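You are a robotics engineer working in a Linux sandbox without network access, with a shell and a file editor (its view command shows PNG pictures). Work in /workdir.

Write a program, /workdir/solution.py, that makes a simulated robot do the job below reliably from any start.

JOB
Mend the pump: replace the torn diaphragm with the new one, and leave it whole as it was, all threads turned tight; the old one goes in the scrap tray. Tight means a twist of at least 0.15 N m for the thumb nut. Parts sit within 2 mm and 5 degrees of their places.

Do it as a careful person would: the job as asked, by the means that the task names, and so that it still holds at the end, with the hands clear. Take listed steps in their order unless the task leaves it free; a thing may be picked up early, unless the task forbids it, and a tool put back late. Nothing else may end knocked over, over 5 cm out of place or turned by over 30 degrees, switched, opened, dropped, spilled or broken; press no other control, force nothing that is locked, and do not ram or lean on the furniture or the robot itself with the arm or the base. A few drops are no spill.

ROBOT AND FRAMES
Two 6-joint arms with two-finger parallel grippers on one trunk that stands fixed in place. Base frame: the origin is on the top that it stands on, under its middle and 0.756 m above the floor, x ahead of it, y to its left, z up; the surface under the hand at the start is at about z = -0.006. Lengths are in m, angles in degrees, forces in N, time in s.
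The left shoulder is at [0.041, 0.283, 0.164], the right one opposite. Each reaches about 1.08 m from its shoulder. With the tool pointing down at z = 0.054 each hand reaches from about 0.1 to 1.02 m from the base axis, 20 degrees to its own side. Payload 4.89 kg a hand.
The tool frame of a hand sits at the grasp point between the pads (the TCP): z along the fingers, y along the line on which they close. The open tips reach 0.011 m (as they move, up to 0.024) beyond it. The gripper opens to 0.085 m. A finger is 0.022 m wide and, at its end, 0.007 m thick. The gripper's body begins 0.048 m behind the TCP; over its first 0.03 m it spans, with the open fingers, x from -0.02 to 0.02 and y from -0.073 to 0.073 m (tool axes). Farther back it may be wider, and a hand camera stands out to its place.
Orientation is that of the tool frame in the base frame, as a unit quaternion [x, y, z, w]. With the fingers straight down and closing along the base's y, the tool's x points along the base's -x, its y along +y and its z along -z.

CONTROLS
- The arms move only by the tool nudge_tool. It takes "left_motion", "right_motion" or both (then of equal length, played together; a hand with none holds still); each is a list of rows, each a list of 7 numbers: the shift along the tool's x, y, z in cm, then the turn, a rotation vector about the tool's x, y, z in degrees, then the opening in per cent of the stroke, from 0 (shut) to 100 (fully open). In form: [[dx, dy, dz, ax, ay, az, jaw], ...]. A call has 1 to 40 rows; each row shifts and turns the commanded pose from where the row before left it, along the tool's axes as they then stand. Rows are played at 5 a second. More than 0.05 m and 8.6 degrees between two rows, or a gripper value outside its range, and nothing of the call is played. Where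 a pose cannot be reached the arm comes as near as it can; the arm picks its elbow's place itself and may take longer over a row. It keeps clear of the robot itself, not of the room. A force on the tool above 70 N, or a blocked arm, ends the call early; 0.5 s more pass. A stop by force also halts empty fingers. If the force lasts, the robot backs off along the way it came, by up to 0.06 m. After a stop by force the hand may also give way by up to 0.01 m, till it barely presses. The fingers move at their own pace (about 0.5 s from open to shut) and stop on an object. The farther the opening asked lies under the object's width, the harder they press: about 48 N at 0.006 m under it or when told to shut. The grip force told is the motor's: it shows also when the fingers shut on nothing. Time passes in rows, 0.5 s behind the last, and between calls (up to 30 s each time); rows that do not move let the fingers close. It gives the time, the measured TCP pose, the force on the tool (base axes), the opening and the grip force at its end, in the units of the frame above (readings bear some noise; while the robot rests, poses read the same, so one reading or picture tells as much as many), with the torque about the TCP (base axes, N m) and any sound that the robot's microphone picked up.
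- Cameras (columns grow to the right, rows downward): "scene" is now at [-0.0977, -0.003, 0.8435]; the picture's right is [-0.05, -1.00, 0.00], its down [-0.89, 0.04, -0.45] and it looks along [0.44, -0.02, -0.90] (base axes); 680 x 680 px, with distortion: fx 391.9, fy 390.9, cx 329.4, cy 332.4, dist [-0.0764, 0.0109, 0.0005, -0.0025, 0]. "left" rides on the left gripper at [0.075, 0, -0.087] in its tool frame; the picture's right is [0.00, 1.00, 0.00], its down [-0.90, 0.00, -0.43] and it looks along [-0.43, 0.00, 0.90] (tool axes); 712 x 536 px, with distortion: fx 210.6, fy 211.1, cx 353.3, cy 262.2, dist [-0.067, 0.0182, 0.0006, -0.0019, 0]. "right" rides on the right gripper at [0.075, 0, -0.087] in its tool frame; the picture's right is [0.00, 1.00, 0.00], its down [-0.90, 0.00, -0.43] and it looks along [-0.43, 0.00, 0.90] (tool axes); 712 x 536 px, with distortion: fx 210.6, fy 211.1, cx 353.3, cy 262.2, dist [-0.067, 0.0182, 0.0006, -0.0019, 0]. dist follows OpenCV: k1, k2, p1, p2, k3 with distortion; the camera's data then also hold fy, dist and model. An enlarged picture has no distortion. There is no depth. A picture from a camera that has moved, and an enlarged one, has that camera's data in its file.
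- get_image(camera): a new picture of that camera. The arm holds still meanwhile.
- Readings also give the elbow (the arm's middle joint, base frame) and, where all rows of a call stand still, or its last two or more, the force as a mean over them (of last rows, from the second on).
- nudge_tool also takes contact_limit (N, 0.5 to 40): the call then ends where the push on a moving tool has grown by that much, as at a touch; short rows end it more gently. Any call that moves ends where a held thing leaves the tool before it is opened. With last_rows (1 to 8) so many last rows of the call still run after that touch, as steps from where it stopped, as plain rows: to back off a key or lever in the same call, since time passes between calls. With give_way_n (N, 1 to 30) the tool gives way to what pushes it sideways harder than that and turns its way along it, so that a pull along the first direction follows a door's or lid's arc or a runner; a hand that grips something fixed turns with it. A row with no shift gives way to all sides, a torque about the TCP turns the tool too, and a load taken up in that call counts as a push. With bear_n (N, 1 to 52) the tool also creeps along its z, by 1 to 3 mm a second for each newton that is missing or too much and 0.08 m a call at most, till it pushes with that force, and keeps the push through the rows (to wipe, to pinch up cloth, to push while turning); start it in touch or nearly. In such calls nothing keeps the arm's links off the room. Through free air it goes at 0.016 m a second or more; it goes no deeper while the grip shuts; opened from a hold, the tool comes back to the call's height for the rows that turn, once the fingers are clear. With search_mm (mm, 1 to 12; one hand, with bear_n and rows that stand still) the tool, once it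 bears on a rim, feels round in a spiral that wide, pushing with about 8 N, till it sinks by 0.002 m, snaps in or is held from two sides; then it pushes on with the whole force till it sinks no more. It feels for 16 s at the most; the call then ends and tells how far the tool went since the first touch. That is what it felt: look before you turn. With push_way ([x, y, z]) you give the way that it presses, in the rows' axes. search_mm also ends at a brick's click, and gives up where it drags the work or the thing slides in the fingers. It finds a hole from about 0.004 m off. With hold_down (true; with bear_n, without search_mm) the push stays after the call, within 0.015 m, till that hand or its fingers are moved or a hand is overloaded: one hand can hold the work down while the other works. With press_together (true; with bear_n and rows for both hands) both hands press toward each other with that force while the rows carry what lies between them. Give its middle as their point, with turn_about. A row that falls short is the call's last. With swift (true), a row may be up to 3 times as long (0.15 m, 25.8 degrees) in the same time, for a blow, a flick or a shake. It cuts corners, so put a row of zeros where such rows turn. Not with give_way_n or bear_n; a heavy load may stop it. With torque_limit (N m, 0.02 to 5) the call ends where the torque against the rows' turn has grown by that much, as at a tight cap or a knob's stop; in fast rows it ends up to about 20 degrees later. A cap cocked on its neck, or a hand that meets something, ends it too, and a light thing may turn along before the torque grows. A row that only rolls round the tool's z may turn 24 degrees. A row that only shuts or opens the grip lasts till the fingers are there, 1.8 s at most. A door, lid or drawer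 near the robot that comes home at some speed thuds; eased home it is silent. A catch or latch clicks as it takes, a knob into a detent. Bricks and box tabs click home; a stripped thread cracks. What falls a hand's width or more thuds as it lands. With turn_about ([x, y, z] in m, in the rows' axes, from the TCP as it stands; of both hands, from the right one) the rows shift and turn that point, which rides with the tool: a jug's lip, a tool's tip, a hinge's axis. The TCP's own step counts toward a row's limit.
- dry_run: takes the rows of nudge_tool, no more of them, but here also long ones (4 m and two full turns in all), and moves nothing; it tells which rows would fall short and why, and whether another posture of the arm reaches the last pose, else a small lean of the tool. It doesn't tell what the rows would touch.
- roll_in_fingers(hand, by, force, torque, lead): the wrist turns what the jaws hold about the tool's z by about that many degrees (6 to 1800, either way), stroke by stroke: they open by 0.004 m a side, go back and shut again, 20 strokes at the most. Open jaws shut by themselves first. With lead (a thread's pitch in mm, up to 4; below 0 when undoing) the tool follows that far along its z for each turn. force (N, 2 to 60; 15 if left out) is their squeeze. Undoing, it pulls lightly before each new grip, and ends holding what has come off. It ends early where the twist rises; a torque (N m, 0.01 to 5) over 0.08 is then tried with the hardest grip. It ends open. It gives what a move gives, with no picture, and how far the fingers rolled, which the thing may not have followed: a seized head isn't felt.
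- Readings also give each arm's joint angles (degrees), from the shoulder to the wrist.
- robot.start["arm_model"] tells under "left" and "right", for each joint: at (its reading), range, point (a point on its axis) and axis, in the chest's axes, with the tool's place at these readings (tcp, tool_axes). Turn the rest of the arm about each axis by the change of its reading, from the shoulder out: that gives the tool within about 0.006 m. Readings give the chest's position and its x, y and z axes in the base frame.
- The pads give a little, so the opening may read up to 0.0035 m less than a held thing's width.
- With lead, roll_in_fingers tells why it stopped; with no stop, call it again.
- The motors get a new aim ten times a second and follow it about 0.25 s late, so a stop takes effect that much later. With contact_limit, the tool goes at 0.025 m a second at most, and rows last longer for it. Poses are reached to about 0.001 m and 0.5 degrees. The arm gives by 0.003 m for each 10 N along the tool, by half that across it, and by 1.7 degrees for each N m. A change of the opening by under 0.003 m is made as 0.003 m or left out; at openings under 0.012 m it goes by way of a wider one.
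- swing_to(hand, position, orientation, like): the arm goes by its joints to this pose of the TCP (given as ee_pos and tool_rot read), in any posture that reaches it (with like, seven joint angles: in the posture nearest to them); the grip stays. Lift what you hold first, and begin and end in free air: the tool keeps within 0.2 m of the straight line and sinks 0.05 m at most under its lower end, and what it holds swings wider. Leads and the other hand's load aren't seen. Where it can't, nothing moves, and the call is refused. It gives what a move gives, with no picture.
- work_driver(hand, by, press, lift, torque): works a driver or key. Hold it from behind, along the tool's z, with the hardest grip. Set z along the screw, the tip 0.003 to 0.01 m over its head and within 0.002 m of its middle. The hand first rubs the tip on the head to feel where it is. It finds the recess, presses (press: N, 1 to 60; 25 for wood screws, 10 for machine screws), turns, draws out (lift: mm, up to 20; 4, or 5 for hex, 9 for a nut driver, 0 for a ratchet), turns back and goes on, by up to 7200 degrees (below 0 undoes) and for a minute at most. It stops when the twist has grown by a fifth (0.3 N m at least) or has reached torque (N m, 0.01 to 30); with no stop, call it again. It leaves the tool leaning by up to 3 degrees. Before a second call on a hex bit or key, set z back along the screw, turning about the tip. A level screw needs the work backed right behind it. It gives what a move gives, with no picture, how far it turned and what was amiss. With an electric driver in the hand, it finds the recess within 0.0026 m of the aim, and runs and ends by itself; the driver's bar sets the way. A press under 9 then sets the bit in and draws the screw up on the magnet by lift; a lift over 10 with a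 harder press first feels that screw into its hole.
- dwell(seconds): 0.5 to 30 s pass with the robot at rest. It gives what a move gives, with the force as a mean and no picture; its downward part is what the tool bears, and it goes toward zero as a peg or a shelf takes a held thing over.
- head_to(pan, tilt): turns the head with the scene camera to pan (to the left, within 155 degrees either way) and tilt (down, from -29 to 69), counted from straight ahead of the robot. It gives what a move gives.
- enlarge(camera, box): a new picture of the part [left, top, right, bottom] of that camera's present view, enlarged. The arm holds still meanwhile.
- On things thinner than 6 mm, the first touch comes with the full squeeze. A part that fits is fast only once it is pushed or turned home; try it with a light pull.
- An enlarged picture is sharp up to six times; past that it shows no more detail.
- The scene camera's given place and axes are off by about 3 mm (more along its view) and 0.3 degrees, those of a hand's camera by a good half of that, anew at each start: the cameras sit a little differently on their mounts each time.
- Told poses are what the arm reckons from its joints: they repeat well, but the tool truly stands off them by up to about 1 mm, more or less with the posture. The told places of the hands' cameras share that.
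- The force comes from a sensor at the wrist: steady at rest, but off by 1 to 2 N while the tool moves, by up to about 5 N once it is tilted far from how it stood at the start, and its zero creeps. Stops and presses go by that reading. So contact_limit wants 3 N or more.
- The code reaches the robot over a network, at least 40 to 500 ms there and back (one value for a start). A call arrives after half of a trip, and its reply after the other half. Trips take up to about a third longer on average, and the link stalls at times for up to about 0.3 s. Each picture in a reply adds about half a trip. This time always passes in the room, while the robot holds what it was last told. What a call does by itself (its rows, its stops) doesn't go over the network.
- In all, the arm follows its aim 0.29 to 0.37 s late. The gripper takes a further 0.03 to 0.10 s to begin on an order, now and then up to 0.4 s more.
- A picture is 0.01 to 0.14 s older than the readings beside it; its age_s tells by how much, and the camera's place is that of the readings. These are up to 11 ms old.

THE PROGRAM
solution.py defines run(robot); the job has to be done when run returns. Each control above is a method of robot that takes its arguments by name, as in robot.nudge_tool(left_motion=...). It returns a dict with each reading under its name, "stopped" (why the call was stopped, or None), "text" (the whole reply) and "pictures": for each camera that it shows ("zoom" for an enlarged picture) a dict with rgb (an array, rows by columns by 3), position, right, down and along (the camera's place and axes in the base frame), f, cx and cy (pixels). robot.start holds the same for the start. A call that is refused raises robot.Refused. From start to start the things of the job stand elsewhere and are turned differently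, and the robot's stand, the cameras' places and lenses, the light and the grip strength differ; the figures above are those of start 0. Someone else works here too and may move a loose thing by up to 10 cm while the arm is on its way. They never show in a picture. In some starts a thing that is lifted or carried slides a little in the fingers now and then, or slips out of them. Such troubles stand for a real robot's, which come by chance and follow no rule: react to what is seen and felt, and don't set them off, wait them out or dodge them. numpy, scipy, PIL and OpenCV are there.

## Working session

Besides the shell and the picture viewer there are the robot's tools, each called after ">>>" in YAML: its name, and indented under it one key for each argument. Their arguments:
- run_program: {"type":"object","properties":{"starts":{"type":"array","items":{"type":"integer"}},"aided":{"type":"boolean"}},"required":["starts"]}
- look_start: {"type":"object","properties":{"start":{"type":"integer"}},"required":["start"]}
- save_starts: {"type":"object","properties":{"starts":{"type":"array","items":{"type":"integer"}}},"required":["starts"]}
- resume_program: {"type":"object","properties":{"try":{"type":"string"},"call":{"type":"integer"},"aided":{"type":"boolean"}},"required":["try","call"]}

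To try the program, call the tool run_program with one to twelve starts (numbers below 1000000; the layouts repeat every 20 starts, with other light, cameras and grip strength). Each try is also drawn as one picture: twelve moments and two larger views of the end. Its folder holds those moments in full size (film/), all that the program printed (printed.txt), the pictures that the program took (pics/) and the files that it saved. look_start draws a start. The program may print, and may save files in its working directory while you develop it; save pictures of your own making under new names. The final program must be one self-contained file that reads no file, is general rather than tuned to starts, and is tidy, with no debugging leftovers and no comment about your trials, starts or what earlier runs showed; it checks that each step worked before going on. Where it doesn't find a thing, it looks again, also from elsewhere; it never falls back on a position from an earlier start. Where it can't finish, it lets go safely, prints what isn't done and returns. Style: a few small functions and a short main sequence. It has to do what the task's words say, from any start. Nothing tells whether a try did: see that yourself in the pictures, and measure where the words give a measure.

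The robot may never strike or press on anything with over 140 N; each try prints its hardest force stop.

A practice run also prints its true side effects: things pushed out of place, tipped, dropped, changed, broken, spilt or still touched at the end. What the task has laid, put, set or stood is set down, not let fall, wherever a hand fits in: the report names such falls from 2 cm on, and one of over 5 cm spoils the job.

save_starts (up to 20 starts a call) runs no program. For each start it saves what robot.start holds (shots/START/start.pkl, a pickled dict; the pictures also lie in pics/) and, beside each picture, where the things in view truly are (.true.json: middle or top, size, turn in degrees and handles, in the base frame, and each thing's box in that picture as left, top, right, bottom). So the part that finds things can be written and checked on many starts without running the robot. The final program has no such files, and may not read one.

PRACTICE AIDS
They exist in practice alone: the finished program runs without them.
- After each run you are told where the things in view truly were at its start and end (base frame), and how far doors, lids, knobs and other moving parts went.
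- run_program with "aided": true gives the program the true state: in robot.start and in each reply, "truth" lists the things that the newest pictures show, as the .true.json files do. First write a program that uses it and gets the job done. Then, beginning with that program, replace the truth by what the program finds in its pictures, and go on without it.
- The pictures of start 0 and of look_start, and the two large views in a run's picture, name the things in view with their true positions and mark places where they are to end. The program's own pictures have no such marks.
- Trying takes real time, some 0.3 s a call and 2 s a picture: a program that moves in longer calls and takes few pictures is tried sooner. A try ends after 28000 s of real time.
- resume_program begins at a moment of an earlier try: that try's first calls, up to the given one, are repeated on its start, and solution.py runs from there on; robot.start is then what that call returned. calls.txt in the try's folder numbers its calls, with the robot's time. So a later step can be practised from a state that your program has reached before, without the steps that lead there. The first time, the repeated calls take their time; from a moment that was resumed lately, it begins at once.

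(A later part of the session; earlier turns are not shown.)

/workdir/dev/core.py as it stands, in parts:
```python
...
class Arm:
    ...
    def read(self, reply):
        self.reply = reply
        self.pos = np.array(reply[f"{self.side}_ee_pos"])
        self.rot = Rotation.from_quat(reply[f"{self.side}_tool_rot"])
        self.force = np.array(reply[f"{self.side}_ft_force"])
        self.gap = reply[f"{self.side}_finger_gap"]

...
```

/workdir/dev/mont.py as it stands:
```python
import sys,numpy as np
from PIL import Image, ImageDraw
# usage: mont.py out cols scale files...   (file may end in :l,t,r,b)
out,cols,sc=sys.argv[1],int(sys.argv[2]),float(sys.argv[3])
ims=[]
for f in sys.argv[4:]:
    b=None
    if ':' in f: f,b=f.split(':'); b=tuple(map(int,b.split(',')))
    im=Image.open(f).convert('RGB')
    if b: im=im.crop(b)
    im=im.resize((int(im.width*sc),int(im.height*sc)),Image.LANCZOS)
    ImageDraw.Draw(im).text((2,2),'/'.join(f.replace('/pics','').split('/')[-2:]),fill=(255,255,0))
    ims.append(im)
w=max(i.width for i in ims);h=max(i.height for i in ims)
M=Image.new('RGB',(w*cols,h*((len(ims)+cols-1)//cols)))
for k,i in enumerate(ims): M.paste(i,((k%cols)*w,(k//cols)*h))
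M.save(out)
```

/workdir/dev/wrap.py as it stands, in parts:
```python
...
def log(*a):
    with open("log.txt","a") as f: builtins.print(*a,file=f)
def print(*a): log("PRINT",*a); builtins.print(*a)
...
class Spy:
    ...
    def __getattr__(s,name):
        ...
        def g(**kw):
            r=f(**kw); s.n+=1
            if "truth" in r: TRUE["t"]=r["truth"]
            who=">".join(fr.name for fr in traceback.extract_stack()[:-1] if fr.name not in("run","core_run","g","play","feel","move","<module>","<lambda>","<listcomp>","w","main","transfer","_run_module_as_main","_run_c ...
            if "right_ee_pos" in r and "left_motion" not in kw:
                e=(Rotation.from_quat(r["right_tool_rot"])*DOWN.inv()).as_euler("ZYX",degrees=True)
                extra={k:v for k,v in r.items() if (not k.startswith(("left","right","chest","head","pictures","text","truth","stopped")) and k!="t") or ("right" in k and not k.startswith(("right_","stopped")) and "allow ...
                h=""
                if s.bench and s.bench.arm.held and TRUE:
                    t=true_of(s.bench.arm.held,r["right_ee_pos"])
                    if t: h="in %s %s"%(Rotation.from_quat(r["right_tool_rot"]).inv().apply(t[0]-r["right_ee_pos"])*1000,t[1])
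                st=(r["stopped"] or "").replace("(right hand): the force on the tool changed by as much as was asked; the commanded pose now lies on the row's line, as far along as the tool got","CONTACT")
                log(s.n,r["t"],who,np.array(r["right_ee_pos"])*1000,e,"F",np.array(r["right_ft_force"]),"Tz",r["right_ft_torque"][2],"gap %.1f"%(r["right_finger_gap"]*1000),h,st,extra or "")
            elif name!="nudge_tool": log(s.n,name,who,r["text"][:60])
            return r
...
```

```bash
cd /workdir && for s in 103 105 107 109 110 111 112 115 116; do echo == $s; grep -E "start_nut(>sink|>bear| )|PRINT" runs/012_start$s/log.txt | sed -e 's/fit_nut>start_nut//' -e 's/stopped in row//' -e 's/(right hand)://'| cut -c1-175; done
```

```text
== 103
210 666.3 >sink [216.9  99.5 155.6] [-169.7   -0.1   -0.1] F [-0.2 -0.1  0.7] Tz 0.0 gap 21.9 in [-0.7 -0.6 26.6] 0  12 CONTACT 
211 671.6 >bear [216.7  99.4 155.4] [-170.2    0.4   -0.3] F [0.7 0.8 0.1] Tz 0.0 gap 21.9 in [-0.8 -0.6 26.4] 0  3  it sank and bears again, or is held from two sides; the co
212 678.7 >bear [216.1  99.7 154.4] [-66.2  -0.1   0.3] F [-0.1 -0.5  6.1] Tz 0.02 gap 21.9 in [ 0.3 -0.1 26.4] 0  
213 681.1  [216.2  99.6 154.4] [-66.2   0.3   0.2] F [ 0.3  0.2 -4.7] Tz 0.02 gap 21.9 in [ 0.3 -0.1 26.4] 0  
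239 857.3 >sink [222.4  23.7 155.7] [-170.    -0.1   -0.2] F [-0.7 -0.4 -0.1] Tz 0.01 gap 21.9 in [-0.3 -0.3 26.7] 0  12 CONTACT 
240 862.4 >bear [222.2  23.8 155.3] [-170.     0.3    0.1] F [-0.5 -0.1  0.4] Tz 0.0 gap 21.9 in [-0.3 -0.3 26.3] 0  3  it sank and bears again, or is held from two sides; the
241 869.6 >bear [221.8  24.2 154.2] [-66.   -0.2  -0. ] F [-0.5 -0.8  5.9] Tz 0.01 gap 21.9 in [-0.2  0.1 26.2] 0  
242 871.9  [221.8  24.2 154.2] [-65.9  -0.2  -0. ] F [ 0.4  1.4 -5.6] Tz -0.01 gap 21.9 in [-0.2  0.1 26.2] 0  
PRINT The pump is mended and both nuts are tight.
== 105
215 666.5 >sink [159.9  35.8 162.2] [-169.8    0.2    0.1] F [0.2 0.2 0.9] Tz 0.04 gap 21.6 in [ 0.  -0.3 30.2] 0  10 CONTACT 
216 671.3 >bear [160.   35.6 161.9] [-170.4   -0.1   -0.4] F [0.1 0.9 0.9] Tz 0.0 gap 21.6 in [ 0.1 -0.2 29.9] 0  3  it sank and bears again, or is held from two sides; the co
217 678.4 >bear [160.4  35.2 161.3] [-66.1   0.5  -0.1] F [-3.2  1.3  4.3] Tz 0.04 gap 21.6 in [ 0.6 -0.  30.3] 0  
218 680.7  [160.4  35.2 161.4] [-66.1   0.5  -0.1] F [-2.4  3.2 -3.7] Tz 0.01 gap 21.6 in [ 0.6 -0.  30.4] 0  
PRINT Trying again: the thumb nut is not in the fingers.
PRINT Trying again: the thumb nut could only be taken aslant.
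PRINT While setting it down: a pose is out of reach.
268 892.6 >sink [152.1 -41.5 163. ] [-170.1   -0.1   -0.1] F [0.5 0.7 1. ] Tz -0.01 gap 21.6 in [ 3.   0.1 35. ] 20  11 CONTACT 
269 898.0 >bear [152.1 -40.5 162.8] [-169.9    0.7    0.3] F [ 1.1  0.3 -0.2] Tz 0.0 gap 21.6 in [ 2.6 -0.2 33.8] 16  3  it sank and bears again, or is held from two sides; th
270 905.1 >bear [158.3 -43.6 162.9] [-65.8  -0.2   0.5] F [-0.2  1.3  2.2] Tz -0.03 gap 21.6 in [ 2.1 -0.8 33.9] 16  
271 907.4  [158.5 -43.5 165. ] [-65.8  -0.5   0.1] F [ 0.8  0.3 -1.2] Tz 0.0 gap 21.6 in [ 2.3 -0.8 34. ] 15  
PRINT Trying again: the thumb nut has not caught its thread.
297 947.1 >sink [156.  -40.3 162.3] [-170.    -0.1   -0.2] F [1.3 0.7 1.1] Tz -0.02 gap 21.6 in [ 0.1 -0.2 30.3] 0  11 CONTACT 
298 951.9 >bear [155.8 -40.1 161.8] [-169.7    0.5    0.5] F [ 1.2 -0.1  0.5] Tz 0.01 gap 21.6 in [-0.1 -0.3 29.8] 0  3  it sank and bears again, or is held from two sides; th
299 959.1 >bear [156.6 -40.4 160.8] [-66.   -0.7   0.3] F [ 0.7 -1.1  5.7] Tz 0.01 gap 21.6 in [ 1.  -0.6 29.8] 0  
300 961.4  [156.6 -40.4 160.8] [-65.9  -0.7   0.2] F [ 1.8  1.1 -5.8] Tz -0.04 gap 21.6 in [ 1.  -0.5 29.8] 0  
PRINT The pump is mended and both nuts are tight.
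== 107
226 684.7 >sink [245.1 131.3 163.1] [-169.9   -0.2   -0. ] F [-0.8 -1.  -0.3] Tz -0.01 gap 21.6 in [-0.   0.3 27.1] 0  11 CONTACT 
227 690.0 >bear [244.2 130.6 160.9] [-170.     0.5   -0.6] F [ 0.4 -0.4  0.3] Tz -0.01 gap 21.6 in [-0.4 -0.1 26.9] 1  3  it sank and bears again, or is held from two sides; t
228 697.1 >bear [244.4 130.9 160. ] [-66.1   0.4   0.7] F [ 3.3 -1.9  4.3] Tz 0.01 gap 21.6 in [-0.4  0.3 26. ] 0  
229 699.4  [244.5 130.9 160. ] [-65.9   0.3   0.3] F [ 4.8  0.2 -2. ] Tz 0.02 gap 21.6 in [-0.3  0.4 26. ] 0  
PRINT Trying again: the thumb nut has not caught its thread.
PRINT While setting it down: the thumb nut is not in the fingers.
246 745.7 >sink [244.6 131.1 160.3] [-170.     0.1    0.1] F [ 0.5 -1.3  0.4] Tz -0.01 gap 21.6 in [ 0.3  0.1 26.3] 0  12 CONTACT 
247 751.6 >bear [244.7 131.2 159.9] [-169.9   -0.1    0.1] F [ 0.1 -0.8  1.5] Tz 0.02 gap 21.6 in [ 0.3  0.2 25.9] 0  3  it sank and bears again, or is held from two sides; th
248 758.7 >bear [244.7 131.1 159.3] [-66.   -0.1   0.1] F [-0.7 -2.4  5.6] Tz 0.02 gap 21.6 in [-0.2  0.2 26.3] 0  
249 761.1  [244.7 131.1 159.3] [-65.9  -0.    0.2] F [ 0.7 -0.4 -5.2] Tz -0.02 gap 21.6 in [-0.2  0.2 25.3] 0  
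277 958.0 >sink [239.8  55.2 161. ] [-170.    -0.1   -0. ] F [ 0.2 -0.9  1.1] Tz 0.0 gap 21.6 in [ 0.2  0.2 27. ] 0  12 CONTACT 
278 963.0 >bear [239.7  55.1 160.9] [-169.4    0.4   -0.3] F [ 1.  -0.1  1.7] Tz 0.03 gap 21.6 in [ 0.1  0.3 26.9] 0  3  it sank and bears again, or is held from two sides; th
279 970.1 >bear [240.6  54.6 159.9] [-65.7   0.1   0.4] F [-0.7 -1.3  6.3] Tz 0.04 gap 21.6 in [ 0.6 -0.5 26.9] 0  
280 972.4  [240.7  54.6 159.9] [-65.6   0.2   0.1] F [ 0.3  0.4 -5.7] Tz -0.01 gap 21.6 in [ 0.5 -0.5 26.9] 0  
PRINT The pump is mended and both nuts are tight.
== 109
199 661.0 >sink [264.4 114.  162.9] [-170.1    0.     0. ] F [-0.1 -0.7 -0.5] Tz 0.01 gap 21.6 in [ 0.6  0.1 27.9] 0  10 CONTACT 
200 666.0 >bear [264.2 112.9 160.9] [-170.1    0.2   -0.4] F [-0.3  1.3  0. ] Tz 0.02 gap 21.6 in [ 0.7  0.3 27.9] 1  3  it sank and bears again, or is held from two sides; th
201 673.1 >bear [264.5 113.2 159.9] [-66.    0.1   0.4] F [-0.5 -0.1  3.1] Tz 0.04 gap 21.6 in [ 0.5  0.6 26.9] 0  
202 675.5  [264.5 113.2 159.9] [-66.1   0.1   0.2] F [ 3.5  0.7 -5.4] Tz 0.03 gap 21.6 in [ 0.5  0.7 26.9] 0  
228 845.2 >sink [260.9  37.3 161.9] [-169.7   -0.4    0.1] F [ 0.   0.7 -0.6] Tz 0.02 gap 22.0 in [ 0.2  0.3 25.9] 1  11 CONTACT 
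229 850.9 >bear [260.   37.4 159.4] [-170.2    0.5   -0.2] F [0.4 0.8 0.4] Tz -0.01 gap 22.0 in [ 0.9 -0.3 26.4] 0  3  it sank and bears again, or is held from two sides; the 
230 858.0 >bear [259.9  37.6 158.3] [-66.   -0.2   0.8] F [2.9 0.2 2.3] Tz 0.05 gap 22.0 in [-0.   0.8 26.3] 0  
231 860.4  [260.   37.6 158.3] [-66.    0.1   0.5] F [ 4.8  0.8 -4.9] Tz 0.05 gap 22.0 in [-0.1  0.8 26.3] 0  
PRINT The pump is mended and both nuts are tight.
== 110
203 660.0 >sink [196.3  88.5 160. ] [-169.7   -0.2    0.2] F [-0.4  0.  -2.1] Tz 0.01 gap 22.1 in [-0.1 -0.6 26. ] 0  11 CONTACT 
204 665.0 >bear [196.   88.9 157.3] [-169.7    0.1   -0.2] F [ 0.3 -0.8 -0.6] Tz 0.03 gap 22.1 in [-0.8 -1.2 25.3] 0  3  it sank and bears again, or is held from two sides; th
205 672.1 >bear [195.   89.2 156.4] [-65.8   0.1   0.2] F [-0.7 -1.7  3.7] Tz 0.03 gap 22.1 in [ 0.7  0.2 25.4] 0  
206 674.5  [195.   89.2 156.4] [-65.7   0.1   0.2] F [ 0.4  0.  -4.1] Tz 0.04 gap 22.1 in [ 0.7  0.2 25.4] 0  
234 871.2 >sink [203.2  13.9 160.6] [-170.2   -0.1   -0.2] F [ 0.   0.  -0.6] Tz 0.0 gap 22.1 in [-0.1 -0.  25.6] 0  11 CONTACT 
235 876.7 >bear [203.3  13.4 157.2] [-170.1   -0.2   -0.1] F [ 0.2  0.8 -0.8] Tz 0.01 gap 21.6 in [-0.1 -0.6 25.2] 0  3  it sank and bears again, or is held from two sides; th
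236 883.9 >bear [202.8  14.  156.3] [-66.1   0.1  -0.1] F [-0.3 -1.4  3.9] Tz 0.03 gap 21.6 in [-0.1  0.2 25.3] 0  
237 886.2  [202.8  14.  156.3] [-66.1   0.1  -0.1] F [ 0.8  0.1 -4.6] Tz 0.0 gap 21.6 in [-0.1  0.2 25.3] 0  
PRINT The pump is mended and both nuts are tight.
== 111
206 657.9 >sink [222.2 112.8 159.8] [-169.9   -0.2    0.1] F [-0.3 -0.7  0.3] Tz 0.01 gap 22.0 in [ 1.7  1.1 26.8] 0  11 CONTACT 
207 662.6 >bear [222.3 111.5 157.6] [-169.9    0.1   -0.8] F [-0.2  1.8  0.6] Tz 0.01 gap 22.0 in [ 1.6  1.2 26.6] 1  3  it sank and bears again, or is held from two sides; th
208 669.7 >bear [223.2 111.6 156.8] [-66.    0.3   0.5] F [ 2.1 -1.2  5.5] Tz 0.04 gap 22.0 in [-0.1  0.7 26.8] 0  
209 672.0  [223.2 111.6 156.8] [-66.2   0.5   0.4] F [ 3.1  0.5 -1.8] Tz 0.02 gap 22.0 in [-0.2  0.7 26.8] 0  
PRINT Trying again: the thumb nut has not caught its thread.
PRINT While setting it down: the thumb nut is not in the fingers.
226 719.1 >sink [222.2 112.2 156.9] [-170.     0.2    0. ] F [-0.1 -0.5  0.7] Tz 0.03 gap 21.7 in [ 1.6  0.5 25.9] 0  13 CONTACT 
227 723.8 >bear [222.2 112.  156.6] [-170.2    0.4   -0.4] F [0.2 1.3 1. ] Tz 0.0 gap 21.7 in [ 1.6  0.5 25.6] 0  3  it sank and bears again, or is held from two sides; the co
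228 731.0 >bear [223.  112.  155.6] [-66.2   0.1   0.5] F [ 2.3 -0.4  2.8] Tz 0.03 gap 21.7 in [-0.4  0.7 25.6] 0  
229 733.4  [223.1 112.  155.6] [-66.3   0.2   0.3] F [ 3.5  0.5 -4.1] Tz 0.03 gap 21.7 in [-0.4  0.7 25.6] 0  
PRINT Trying again: the thumb nut is not in the fingers.
283 942.5 >sink [226.1  37.1 159.8] [-170.1   -0.3   -0.1] F [-0.6 -0.9  1.1] Tz -0.01 gap 22.0 in [ 2.   0.5 25.8] 0  11 CONTACT 
284 948.0 >bear [225.8  36.  156.8] [-170.7    0.3   -0.6] F [-0.2  0.2  1.1] Tz 0.01 gap 21.7 in [ 2.   0.6 25.8] 0  3  it sank and bears again, or is held from two sides; th
285 955.1 >bear [227.7  35.  155.8] [-66.6   0.3   0.4] F [ 1.5 -0.9  3.1] Tz -0.01 gap 21.7 in [ 0.7  0.5 25.8] 0  
286 957.5  [227.8  35.  155.8] [-66.8   0.5   0.2] F [ 3.6  1.1 -4.8] Tz -0.05 gap 21.7 in [ 0.6  0.5 25.8] 0  
PRINT The pump is mended and both nuts are tight.
== 112
213 657.2 >sink [189.8  40.5 157.9] [-170.2   -0.1    0.3] F [-0.1  0.7  0. ] Tz 0.0 gap 21.5 in [ 0.2  0.4 27.9] 0  12 CONTACT 
214 661.7 >bear [189.7  40.3 157.7] [-169.8    0.3   -0.4] F [-0.3  1.3 -0.5] Tz 0.02 gap 21.5 in [ 0.1  0.6 27.7] 0  3  it sank and bears again, or is held from two sides; th
215 668.8 >bear [190.4  39.5 156.7] [-65.8   0.3   0.3] F [-0.8 -1.1  4.9] Tz 0.04 gap 21.5 in [ 0.5 -0.3 26.7] 0  
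216 671.1  [190.3  39.5 156.8] [-65.8   0.3   0.3] F [ 0.8  0.5 -3.1] Tz 0.02 gap 21.5 in [ 0.4 -0.2 26.8] 0  
244 860.5 >sink [186.9 -35.4 158.9] [-170.    -0.2   -0. ] F [-1.2 -1.1 -0.7] Tz 0.02 gap 22.0 in [ 1.1  0.8 26.9] 0  11 CONTACT 
245 864.9 >bear [186.4 -36.5 157.6] [-169.9    0.4   -0.4] F [0.  1.9 0. ] Tz 0.01 gap 22.0 in [ 0.5 -0.2 27.6] 1  3  it sank and bears again, or is held from two sides; the c
246 872.0 >bear [187.4 -36.5 156.6] [-65.8   0.3   0.5] F [-1.5  0.1  5.8] Tz 0.04 gap 22.0 in [ 0.5 -0.4 26.6] 0  
247 874.4  [187.5 -36.7 156.5] [-65.8   0.7   0.4] F [-0.2  5.8 -3.5] Tz 0.04 gap 22.0 in [ 0.5 -0.3 26.5] 0  
PRINT The pump is mended and both nuts are tight.
== 115
207 718.8 >sink [242.1  75.  154.8] [-170.2   -0.1   -0. ] F [1.  0.  1.2] Tz -0.03 gap 22.0 in [ 0.9  0.2 26.8] 0  12 CONTACT 
208 724.5 >bear [241.9  74.8 154.6] [-170.2    0.5   -0.3] F [ 0.6 -0.5  1.4] Tz -0.02 gap 22.0 in [ 0.9  0.1 26.6] 0  3  it sank and bears again, or is held from two sides; t
209 731.9 >bear [242.7  74.5 153.3] [-66.2  -0.    0.6] F [ 0.3 -0.8  4. ] Tz -0.02 gap 22.0 in [ 0.4  0.2 26.3] 0  
210 734.5  [242.8  74.4 153.3] [-66.2   0.2   0.4] F [ 1.  -0.1 -5.5] Tz -0.01 gap 22.0 in [ 0.4  0.2 26.3] 0  
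236 917.2 >sink [242.1  -0.9 154.1] [-170.     0.1    0. ] F [ 0.9 -0.5  1.3] Tz -0.02 gap 22.0 in [-0.2  0.1 26.1] 0  12 CONTACT 
237 923.7 >bear [241.8  -1.  153.9] [-170.1    0.9   -0.1] F [0.5 0.1 0.6] Tz -0.03 gap 22.0 in [-0.2  0.1 25.9] 0  3  it sank and bears again, or is held from two sides; the 
238 931.1 >bear [241.6  -0.6 152.8] [-66.1  -0.2   0.5] F [ 0.6 -1.   3.9] Tz -0.01 gap 22.0 in [-0.4 -0.  25.8] 0  
239 933.7  [241.7  -0.6 152.8] [-66.1   0.1   0.4] F [ 1.   0.5 -5.9] Tz -0.04 gap 22.0 in [-0.5 -0.  25.8] 0  
PRINT The pump is mended and both nuts are tight.
== 116
227 723.1 >sink [236.6 122.8 158.7] [-170.     0.1    0.2] F [ 0.4 -0.4  0.3] Tz 0.02 gap 21.8 in [ 0.4 -0.2 26.7] 0  12 CONTACT 
228 728.5 >bear [236.4 122.6 158.5] [-170.5    0.5   -0.2] F [ 0.5 -0.6  0.7] Tz 0.04 gap 21.8 in [ 0.4 -0.2 26.5] 0  3  it sank and bears again, or is held from two sides; th
229 735.8 >bear [236.4 123.  157.6] [-66.5  -0.1   0.6] F [-0.1 -4.2  5.6] Tz 0.04 gap 21.8 in [-0.2  0.3 26.6] 0  
230 738.2  [236.5 123.1 157.6] [-66.6  -0.2   0.4] F [ 3.8 -1.6 -1.9] Tz 0.02 gap 21.8 in [-0.2  0.2 26.6] 0  
PRINT Trying again: the thumb nut has not caught its thread.
PRINT While setting it down: the thumb nut is not in the fingers.
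247 786.8 >sink [237.  122.9 159.4] [-170.1    0.1    0. ] F [-1.2  0.  -0.7] Tz 0.03 gap 21.5 in [-0.  -0.1 26.4] 0  12 CONTACT 
248 792.7 >bear [236.2 122.8 157.9] [-170.1    0.5   -0.5] F [ 0.7 -0.3  0.2] Tz 0.02 gap 21.5 in [ 0.6  0.2 25.9] 1  3  it sank and bears again, or is held from two sides; th
249 799.9 >bear [236.6 122.8 156.9] [-66.    0.1   0.6] F [-0.1 -0.6  2.7] Tz 0.05 gap 21.5 in [-0.   0.2 25.9] 0  
250 802.3  [236.6 122.8 157. ] [-66.1   0.1   0.4] F [ 4.1  1.9 -5.5] Tz 0.03 gap 21.5 in [-0.   0.3 26. ] 0  
278 998.3 >sink [240.   47.  158.4] [-169.8   -0.1   -0.1] F [-0.3 -0.5  0.8] Tz 0.04 gap 21.8 in [ 0.   0.1 26.4] 0  12 CONTACT 
279 1003.7 >bear [239.8  46.8 158. ] [-170.2    0.5   -0.4] F [ 0.7 -0.3  0.7] Tz 0.05 gap 21.8 in [ 0.  0. 26.] 0  3  it sank and bears again, or is held from two sides; the 
280 1011.0 >bear [239.4  47.2 157.3] [-66.2   0.1   0.6] F [-0.2 -1.5  5.7] Tz 0.05 gap 21.8 in [-0.5  0.2 26.3] 0  
281 1013.4  [239.6  47.2 157.3] [-66.3   0.1   0.1] F [ 0.5 -0.2 -2.8] Tz 0.03 gap 21.8 in [-0.4  0.2 26.3] 0  
PRINT Trying again: the thumb nut has not caught its thread.
PRINT While setting it down: the thumb nut is not in the fingers.
298 1061.2 >sink [239.3  47.1 160.1] [-169.8   -0.1    0.2] F [ 0.1 -0.6  0.3] Tz 0.05 gap 21.8 in [ 0.7  0.1 28.1] 0  11 CONTACT 
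299 1066.3 >bear [239.1  46.8 159.9] [-170.2    0.6   -0.4] F [ 0.5 -0.3  0.4] Tz 0.05 gap 21.8 in [ 0.6  0.2 27.9] 0  3  it sank and bears again, or is held from two sides; t
300 1073.5 >bear [239.5  46.7 159. ] [-66.3   0.1   0.6] F [-0.2 -1.4  5.8] Tz 0.08 gap 21.8 in [ 0.   0.3 28. ] 0  
301 1076.0  [239.6  46.8 159. ] [-66.3   0.1   0.4] F [ 0.7  0.1 -5.6] Tz 0.06 gap 21.8 in [-0.   0.3 28. ] 0  
PRINT The pump is mended and both nuts are tight.
```

```bash
cd /workdir && sed -n '/^215 /,/^230 /p' runs/012_start101/log.txt | cut -c1-150; ls runs/012_start101/pics | grep png | tr '\n' ' '; tail -3 runs/012_start101/calls.txt | cut -c1-200
```

```text
215 696.6 seat_head>touch [ 250.3 -107.8  170.5] [85.5 -0.2  0. ] F [-0.6  0.8 -0.4] Tz -0.02 gap 0.0   
EST touch -0.19999999999999185
216 698.2 fit_nut>pick>find>look>travel [ 250.3 -107.   312. ] [85.5 -0.2  0. ] F [-0.5  0.6 -0.7] Tz -0.01 gap 38.0   
217 700.5 fit_nut>pick>find>look>travel [ 415.4 -142.2  312.3] [90.2  0.2  0. ] F [-0.7  1.1 -0.5] Tz -0.01 gap 38.0   
218 enlarge fit_nut>pick>find>look>view 2.25 times; it has an f, cx and cy of its own
219 702.6 fit_nut>pick>find>look>travel [ 415.  -216.7  311.6] [90.2  0.2  0. ] F [-0.2  1.3 -0.5] Tz -0.01 gap 38.0   
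220 enlarge fit_nut>pick>find>look>view 2.73 times; it has an f, cx and cy of its own
221 706.2 fit_nut>pick>find>look>travel [250.1  76.3 311. ] [90.2  0.2  0. ] F [-0.6 -0.2 -0.7] Tz 0.0 gap 38.0   
222 enlarge fit_nut>pick>find>look>view 2.24 times; it has an f, cx and cy of its own
223 708.3 fit_nut>pick>find>look>travel [250.4   0.8 311.6] [90.2  0.2 -0.1] F [-0.1  1.9 -0.7] Tz 0.0 gap 38.0   
224 enlarge fit_nut>pick>find>look>view 2.73 times; it has an f, cx and cy of its own
225 711.6 fit_nut>pick>find>look>travel [200.  275.2 311.7] [90.1 -0.2 -0. ] F [-0.3  0.8 -0.5] Tz -0.01 gap 38.0   
226 enlarge fit_nut>pick>find>look>view 2.24 times; it has an f, cx and cy of its own
227 713.6 fit_nut>pick>find>look>travel [199.9 199.5 311.9] [90.  -0.2  0. ] F [-0.4  0.8 -0.1] Tz -0.01 gap 38.0   
228 enlarge fit_nut>pick>find>look>view 2.73 times; it has an f, cx and cy of its own
229 717.3 fit_nut>pick>find>look>travel [ 269.3 -125.5  312.3] [90.  -0.2  0. ] F [-0.4  0.7 -0.5] Tz 0.0 gap 38.0   
230 enlarge fit_nut>pick>find>look>view 2.24 times; it has an f, cx and cy of its own
000_left.png 000_right.png 000_scene.png 010_zoom.png 012_zoom.png 015_zoom.png 023_zoom.png 026_zoom.png 029_zoom.png 032_zoom.png 035_zoom.png 038_zoom.png 042_zoom.png 044_zoom.png 047_zoom.png 049_zoom.png 051_zoom.png 054_zoom.png 056_zoom.png 059_zoom.png 061_zoom.png 064_zoom.png 066_zoom.png 069_zoom.png 071_zoom.png 074_zoom.png 076_zoom.png 079_zoom.png 081_zoom.png 083_zoom.png 086_zoom.png 088_zoom.png 090_zoom.png 093_zoom.png 095_zoom.png 098_zoom.png 101_zoom.png 104_zoom.png 123_zoom.png 127_zoom.png 129_zoom.png 132_zoom.png 150_zoom.png 153_zoom.png 155_zoom.png 158_zoom.png 171_zoom.png 173_zoom.png 176_zoom.png 183_zoom.png 185_zoom.png 195_zoom.png 197_zoom.png 199_zoom.png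 201_zoom.png 206_zoom.png 224_zoom.png 227_zoom.png 229_zoom.png 233_zoom.png 250_zoom.png 252_zoom.png 254_zoom.png 256_zoom.png 258_zoom.png 260_zoom.png 262_zoom.png 264_zoom.png 266_zoom.png 268_zoom.png 271_zoom.png 273_zoom.png 275_zoom.png 277_zoom.png 279_zoom.png 281_zoom.png 283_zoom.png 285_zoom.png 287_zoom.png 289_zoom.png 291_right.png 256 751.2 s enlarge
257 752.6 s nudge_tool
258 752.9 s get_image
```

```bash
cd /workdir && P=runs/012_start101/pics; python dev/mont.py /tmp/m.png 2 1 $P/250_zoom.png $P/252_zoom.png; cat $P/250_zoom.json | tr -d ' \n' | cut -c1-600; ls $P | grep 250
```

```text
{"position":[0.4153,-0.2178,0.4006],"right":[-1.0,-0.001,0.0009],"down":[-0.0005,0.9037,0.4282],"along":[-0.0012,0.4282,-0.9037],"f":474.8,"cx":355.3,"cy":561.6,"age_s":0.077}
250_zoom.json
250_zoom.png
```

View /tmp/m.png

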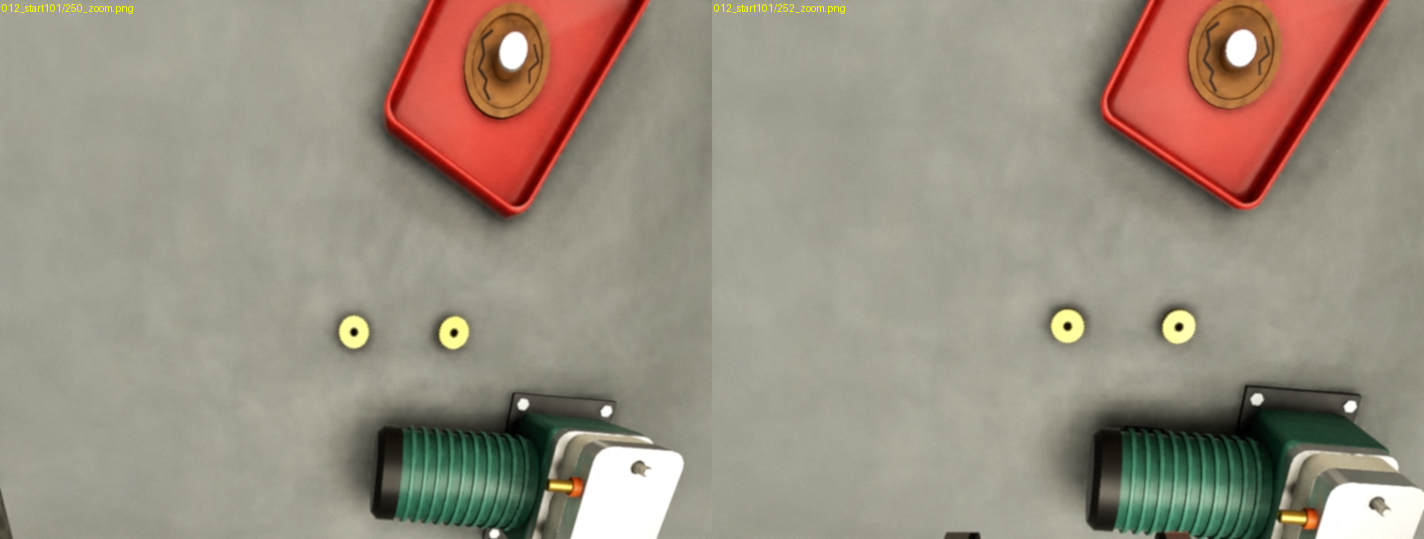

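```bash
cd /workdir && cat > dev/pics.py <<'EOF'
import sys,json,glob,re,os
sys.path.insert(0,'/workdir/dev')
import numpy as np, cv2
from PIL import Image
import core
def load(f):
    j=json.load(open(f[:-4]+'.json')); j={k:(np.array(v) if isinstance(v,list) else v) for k,v in j.items()}
    j['rgb']=np.array(Image.open(f).convert('RGB')); return j
def zooms(run): return sorted(glob.glob(run+'/pics/*_zoom.png'))
def proj(p,X):
    d=np.asarray(X)-p['position']; z=d@p['along']
    return np.stack([p['f']*(d@p['right'])/z+p['cx'],p['f']*(d@p['down'])/z+p['cy']],-1)
EOF
python - <<'EOF'
import sys; sys.path.insert(0,'/workdir/dev')
from pics import *
np.set_printoptions(precision=2,suppress=True,linewidth=220)
for run in sorted(glob.glob('runs/01[12]_*')):
    L=open(run+'/log.txt').read()
    m=re.search(r'EST calib.*\[([^\]]*)\]\n',L); P=np.array(m.group(1).split(),float)/1000; P[2]+=0.0055
    lines=[l for l in L.split('\n') if ' enlarge ' in l]
    z=zooms(run); k=[i for i,l in enumerate(lines) if 'sighting' in l]
    out=[]
    for i in (k[0],k[1],k[4]):
        p=load(z[i]); a=np.linspace(0,6.28,24); uv=proj(p,P+0.007*np.c_[np.cos(a),np.sin(a),0*a]).round().astype(int)
        c=np.median(p['rgb'][uv[:,1],uv[:,0]],0); rgb=p['rgb'].astype(float)
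        grey = np.median(rgb[(rgb.min(axis=2) > 0.7 * rgb.max(axis=2)) & (rgb.min(axis=2) > 50)],0)
        h=cv2.cvtColor(np.float32(c/grey)[None,None],cv2.COLOR_RGB2HSV)[0,0]
        out.append("%s/%s h%.0f s%.2f v%.2f"%(c.astype(int),grey.astype(int),*h))
    print(run[5:],' | '.join(out))
EOF
```

```text
011_start0 [156 120  37]/[176 176 175] h42 s0.76 v0.89 | [215 183  72]/[ 97 101 104] h44 s0.69 v2.22 | [183 147  51]/[143 144 138] h43 s0.71 v1.28
012_start101 [240 202  72]/[219 211 192] h48 s0.66 v1.10 | [219 180  59]/[95 94 84] h45 s0.69 v2.31 | [247 216  88]/[98 97 86] h48 s0.59 v2.53
012_start103 [187 159  56]/[192 202 203] h44 s0.72 v0.98 | [220 201  80]/[103 113 118] h45 s0.68 v2.14 | [195 173  64]/[70 77 80] h44 s0.71 v2.79
012_start105 [175 138  43]/[188 187 180] h43 s0.74 v0.93 | [187 153  52]/[77 80 79] h43 s0.73 v2.43 | [205 174  63]/[103 102  99] h48 s0.68 v1.99
012_start107 [208 169  56]/[199 192 173] h46 s0.69 v1.05 | [194 154  48]/[93 93 85] h43 s0.73 v2.09 | [218 184  63]/[91 91 83] h46 s0.68 v2.40
012_start109 [186 140  43]/[190 179 167] h43 s0.73 v0.98 | [225 189  71]/[95 92 86] h48 s0.65 v2.37 | [218 172  58]/[204 192 180] h46 s0.70 v1.07
012_start110 [178 141  44]/[200 200 195] h43 s0.74 v0.89 | [222 183  64]/[88 94 96] h41 s0.74 v2.53 | [242 209  81]/[86 92 93] h43 s0.69 v2.81
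012_start111 [162 113  30]/[185 175 161] h40 s0.78 v0.88 | [232 196  73]/[97 92 85] h50 s0.64 v2.39 | [240 203  76]/[99 93 86] h51 s0.64 v2.42
012_start112 [184 146  48]/[204 203 199] h44 s0.73 v0.90 | [203 171  64]/[102 109 110] h42 s0.71 v1.99 | [198 166  61]/[147 149 144] h45 s0.69 v1.35
012_start115 [153 115  35]/[164 160 156] h42 s0.76 v0.93 | [211 180  68]/[105 105 103] h47 s0.67 v2.01 | [207 171  60]/[78 77 76] h46 s0.70 v2.65
012_start116 [189 150  50]/[194 191 185] h44 s0.72 v0.97 | [230 193  73]/[109 114 113] h43 s0.69 v2.11 | [213 175  62]/[74 78 77] h42 s0.72 v2.88
012_start117 [166 134  42]/[184 185 181] h44 s0.74 v0.90 | [182 152  52]/[81 85 84] h43 s0.72 v2.25 | [203 178  69]/[74 78 77] h45 s0.67 v2.74
012_start118 [215 172  59]/[215 217 216] h43 s0.73 v1.00 | [255 239  98]/[116 122 123] h50 s0.64 v2.20 | [240 202  76]/[83 88 89] h43 s0.70 v2.89
```

```bash
cd /workdir && python - <<'EOF'
import sys; sys.path.insert(0,'/workdir/dev')
from pics import *
np.set_printoptions(precision=2,suppress=True,linewidth=220)
fs=[]
for run in sorted(glob.glob('runs/01[12]_*')):
    L=open(run+'/log.txt').read()
    m=re.findall(r'EST free_spot thumb nut \[([^\]]*)\]',L)
    if len(m)<2: continue
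    P=np.array(m[1].split(),float)/1000; P[2]+=0.013
    lines=[l for l in L.split('\n') if ' enlarge ' in l]
    z=zooms(run); k=[i for i,l in enumerate(lines) if 'fit_nut' in l]
    out=[]
    for i in k[:3]:
        p=load(z[i]); a=np.linspace(0,6.28,24); uv=proj(p,P+0.007*np.c_[np.cos(a),np.sin(a),0*a]).round().astype(int)
        try: c=np.median(p['rgb'][uv[:,1],uv[:,0]],0)
        except: continue
        rgb=p['rgb'].astype(float)
        grey = np.median(rgb[(rgb.min(axis=2) > 0.7 * rgb.max(axis=2)) & (rgb.min(axis=2) > 50)],0)
        h=cv2.cvtColor(np.float32(c/grey)[None,None],cv2.COLOR_RGB2HSV)[0,0]
        out.append("%s/%s h%.0f s%.2f v%.2f"%(c.astype(int),grey.astype(int),*h))
    fs.append(z[k[0]])
    print(run[5:],' | '.join(out))
os.system('python dev/mont.py /tmp/m.png 4 0.55 '+' '.join(fs))
EOF
```

```text
011_start0 [244 222 115]/[101 106 109] h46 s0.56 v2.42 | [249 224 112]/[105 110 113] h45 s0.58 v2.38 | [192 154  54]/[86 91 93] h41 s0.74 v2.23
012_start101 [254 252 155]/[159 158 144] h60 s0.32 v1.60 | [254 254 157]/[162 160 147] h62 s0.33 v1.59 | [175 163 135]/[138 136 122] h33 s0.13 v1.27
012_start103 [236 229 115]/[103 113 118] h48 s0.57 v2.29 | [248 249 130]/[110 120 126] h51 s0.54 v2.25 | [171 147  52]/[69 76 80] h42 s0.74 v2.48
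012_start105 [222 205 100]/[105 108 108] h49 s0.56 v2.12 | [233 214 105]/[111 115 114] h48 s0.56 v2.10 | [180 143  47]/[89 92 91] h41 s0.74 v2.03
012_start107 [235 229 124]/[144 144 134] h56 s0.43 v1.64 | [235 228 120]/[129 130 120] h55 s0.45 v1.83 | [231 199  74]/[116 116 107] h47 s0.65 v1.99
012_start109 [166 139  59]/[101  98  92] h46 s0.61 v1.65 | [159 141  80]/[106 103  96] h49 s0.44 v1.50 | [186 140  51]/[85 82 77] h41 s0.70 v2.19
012_start110 [254 254 137]/[133 142 145] h53 s0.50 v1.91 | [255 254 135]/[131 140 142] h52 s0.51 v1.95 | [224 195  77]/[ 93 100 101] h43 s0.68 v2.41
012_start111 [230 202  84]/[104  98  91] h53 s0.58 v2.22 | [240 213  93]/[108 101  94] h54 s0.55 v2.23 | [192 143  43]/[86 80 74] h44 s0.74 v2.24
012_start112 [234 212 103]/[106 113 114] h45 s0.59 v2.21 | [240 217 111]/[106 113 114] h44 s0.57 v2.26 | [200 171  66]/[78 84 84] h42 s0.69 v2.56
012_start115 [243 219 105]/[120 119 118] h50 s0.56 v2.03 | [241 222 111]/[120 119 118] h52 s0.53 v2.01 | [179 144  48]/[89 89 88] h44 s0.73 v2.02
012_start116 [255 231 112]/[109 114 113] h46 s0.58 v2.34 | [255 255 130]/[121 126 126] h55 s0.51 v2.11 | [214 173  60]/[88 92 90] h41 s0.72 v2.44
```

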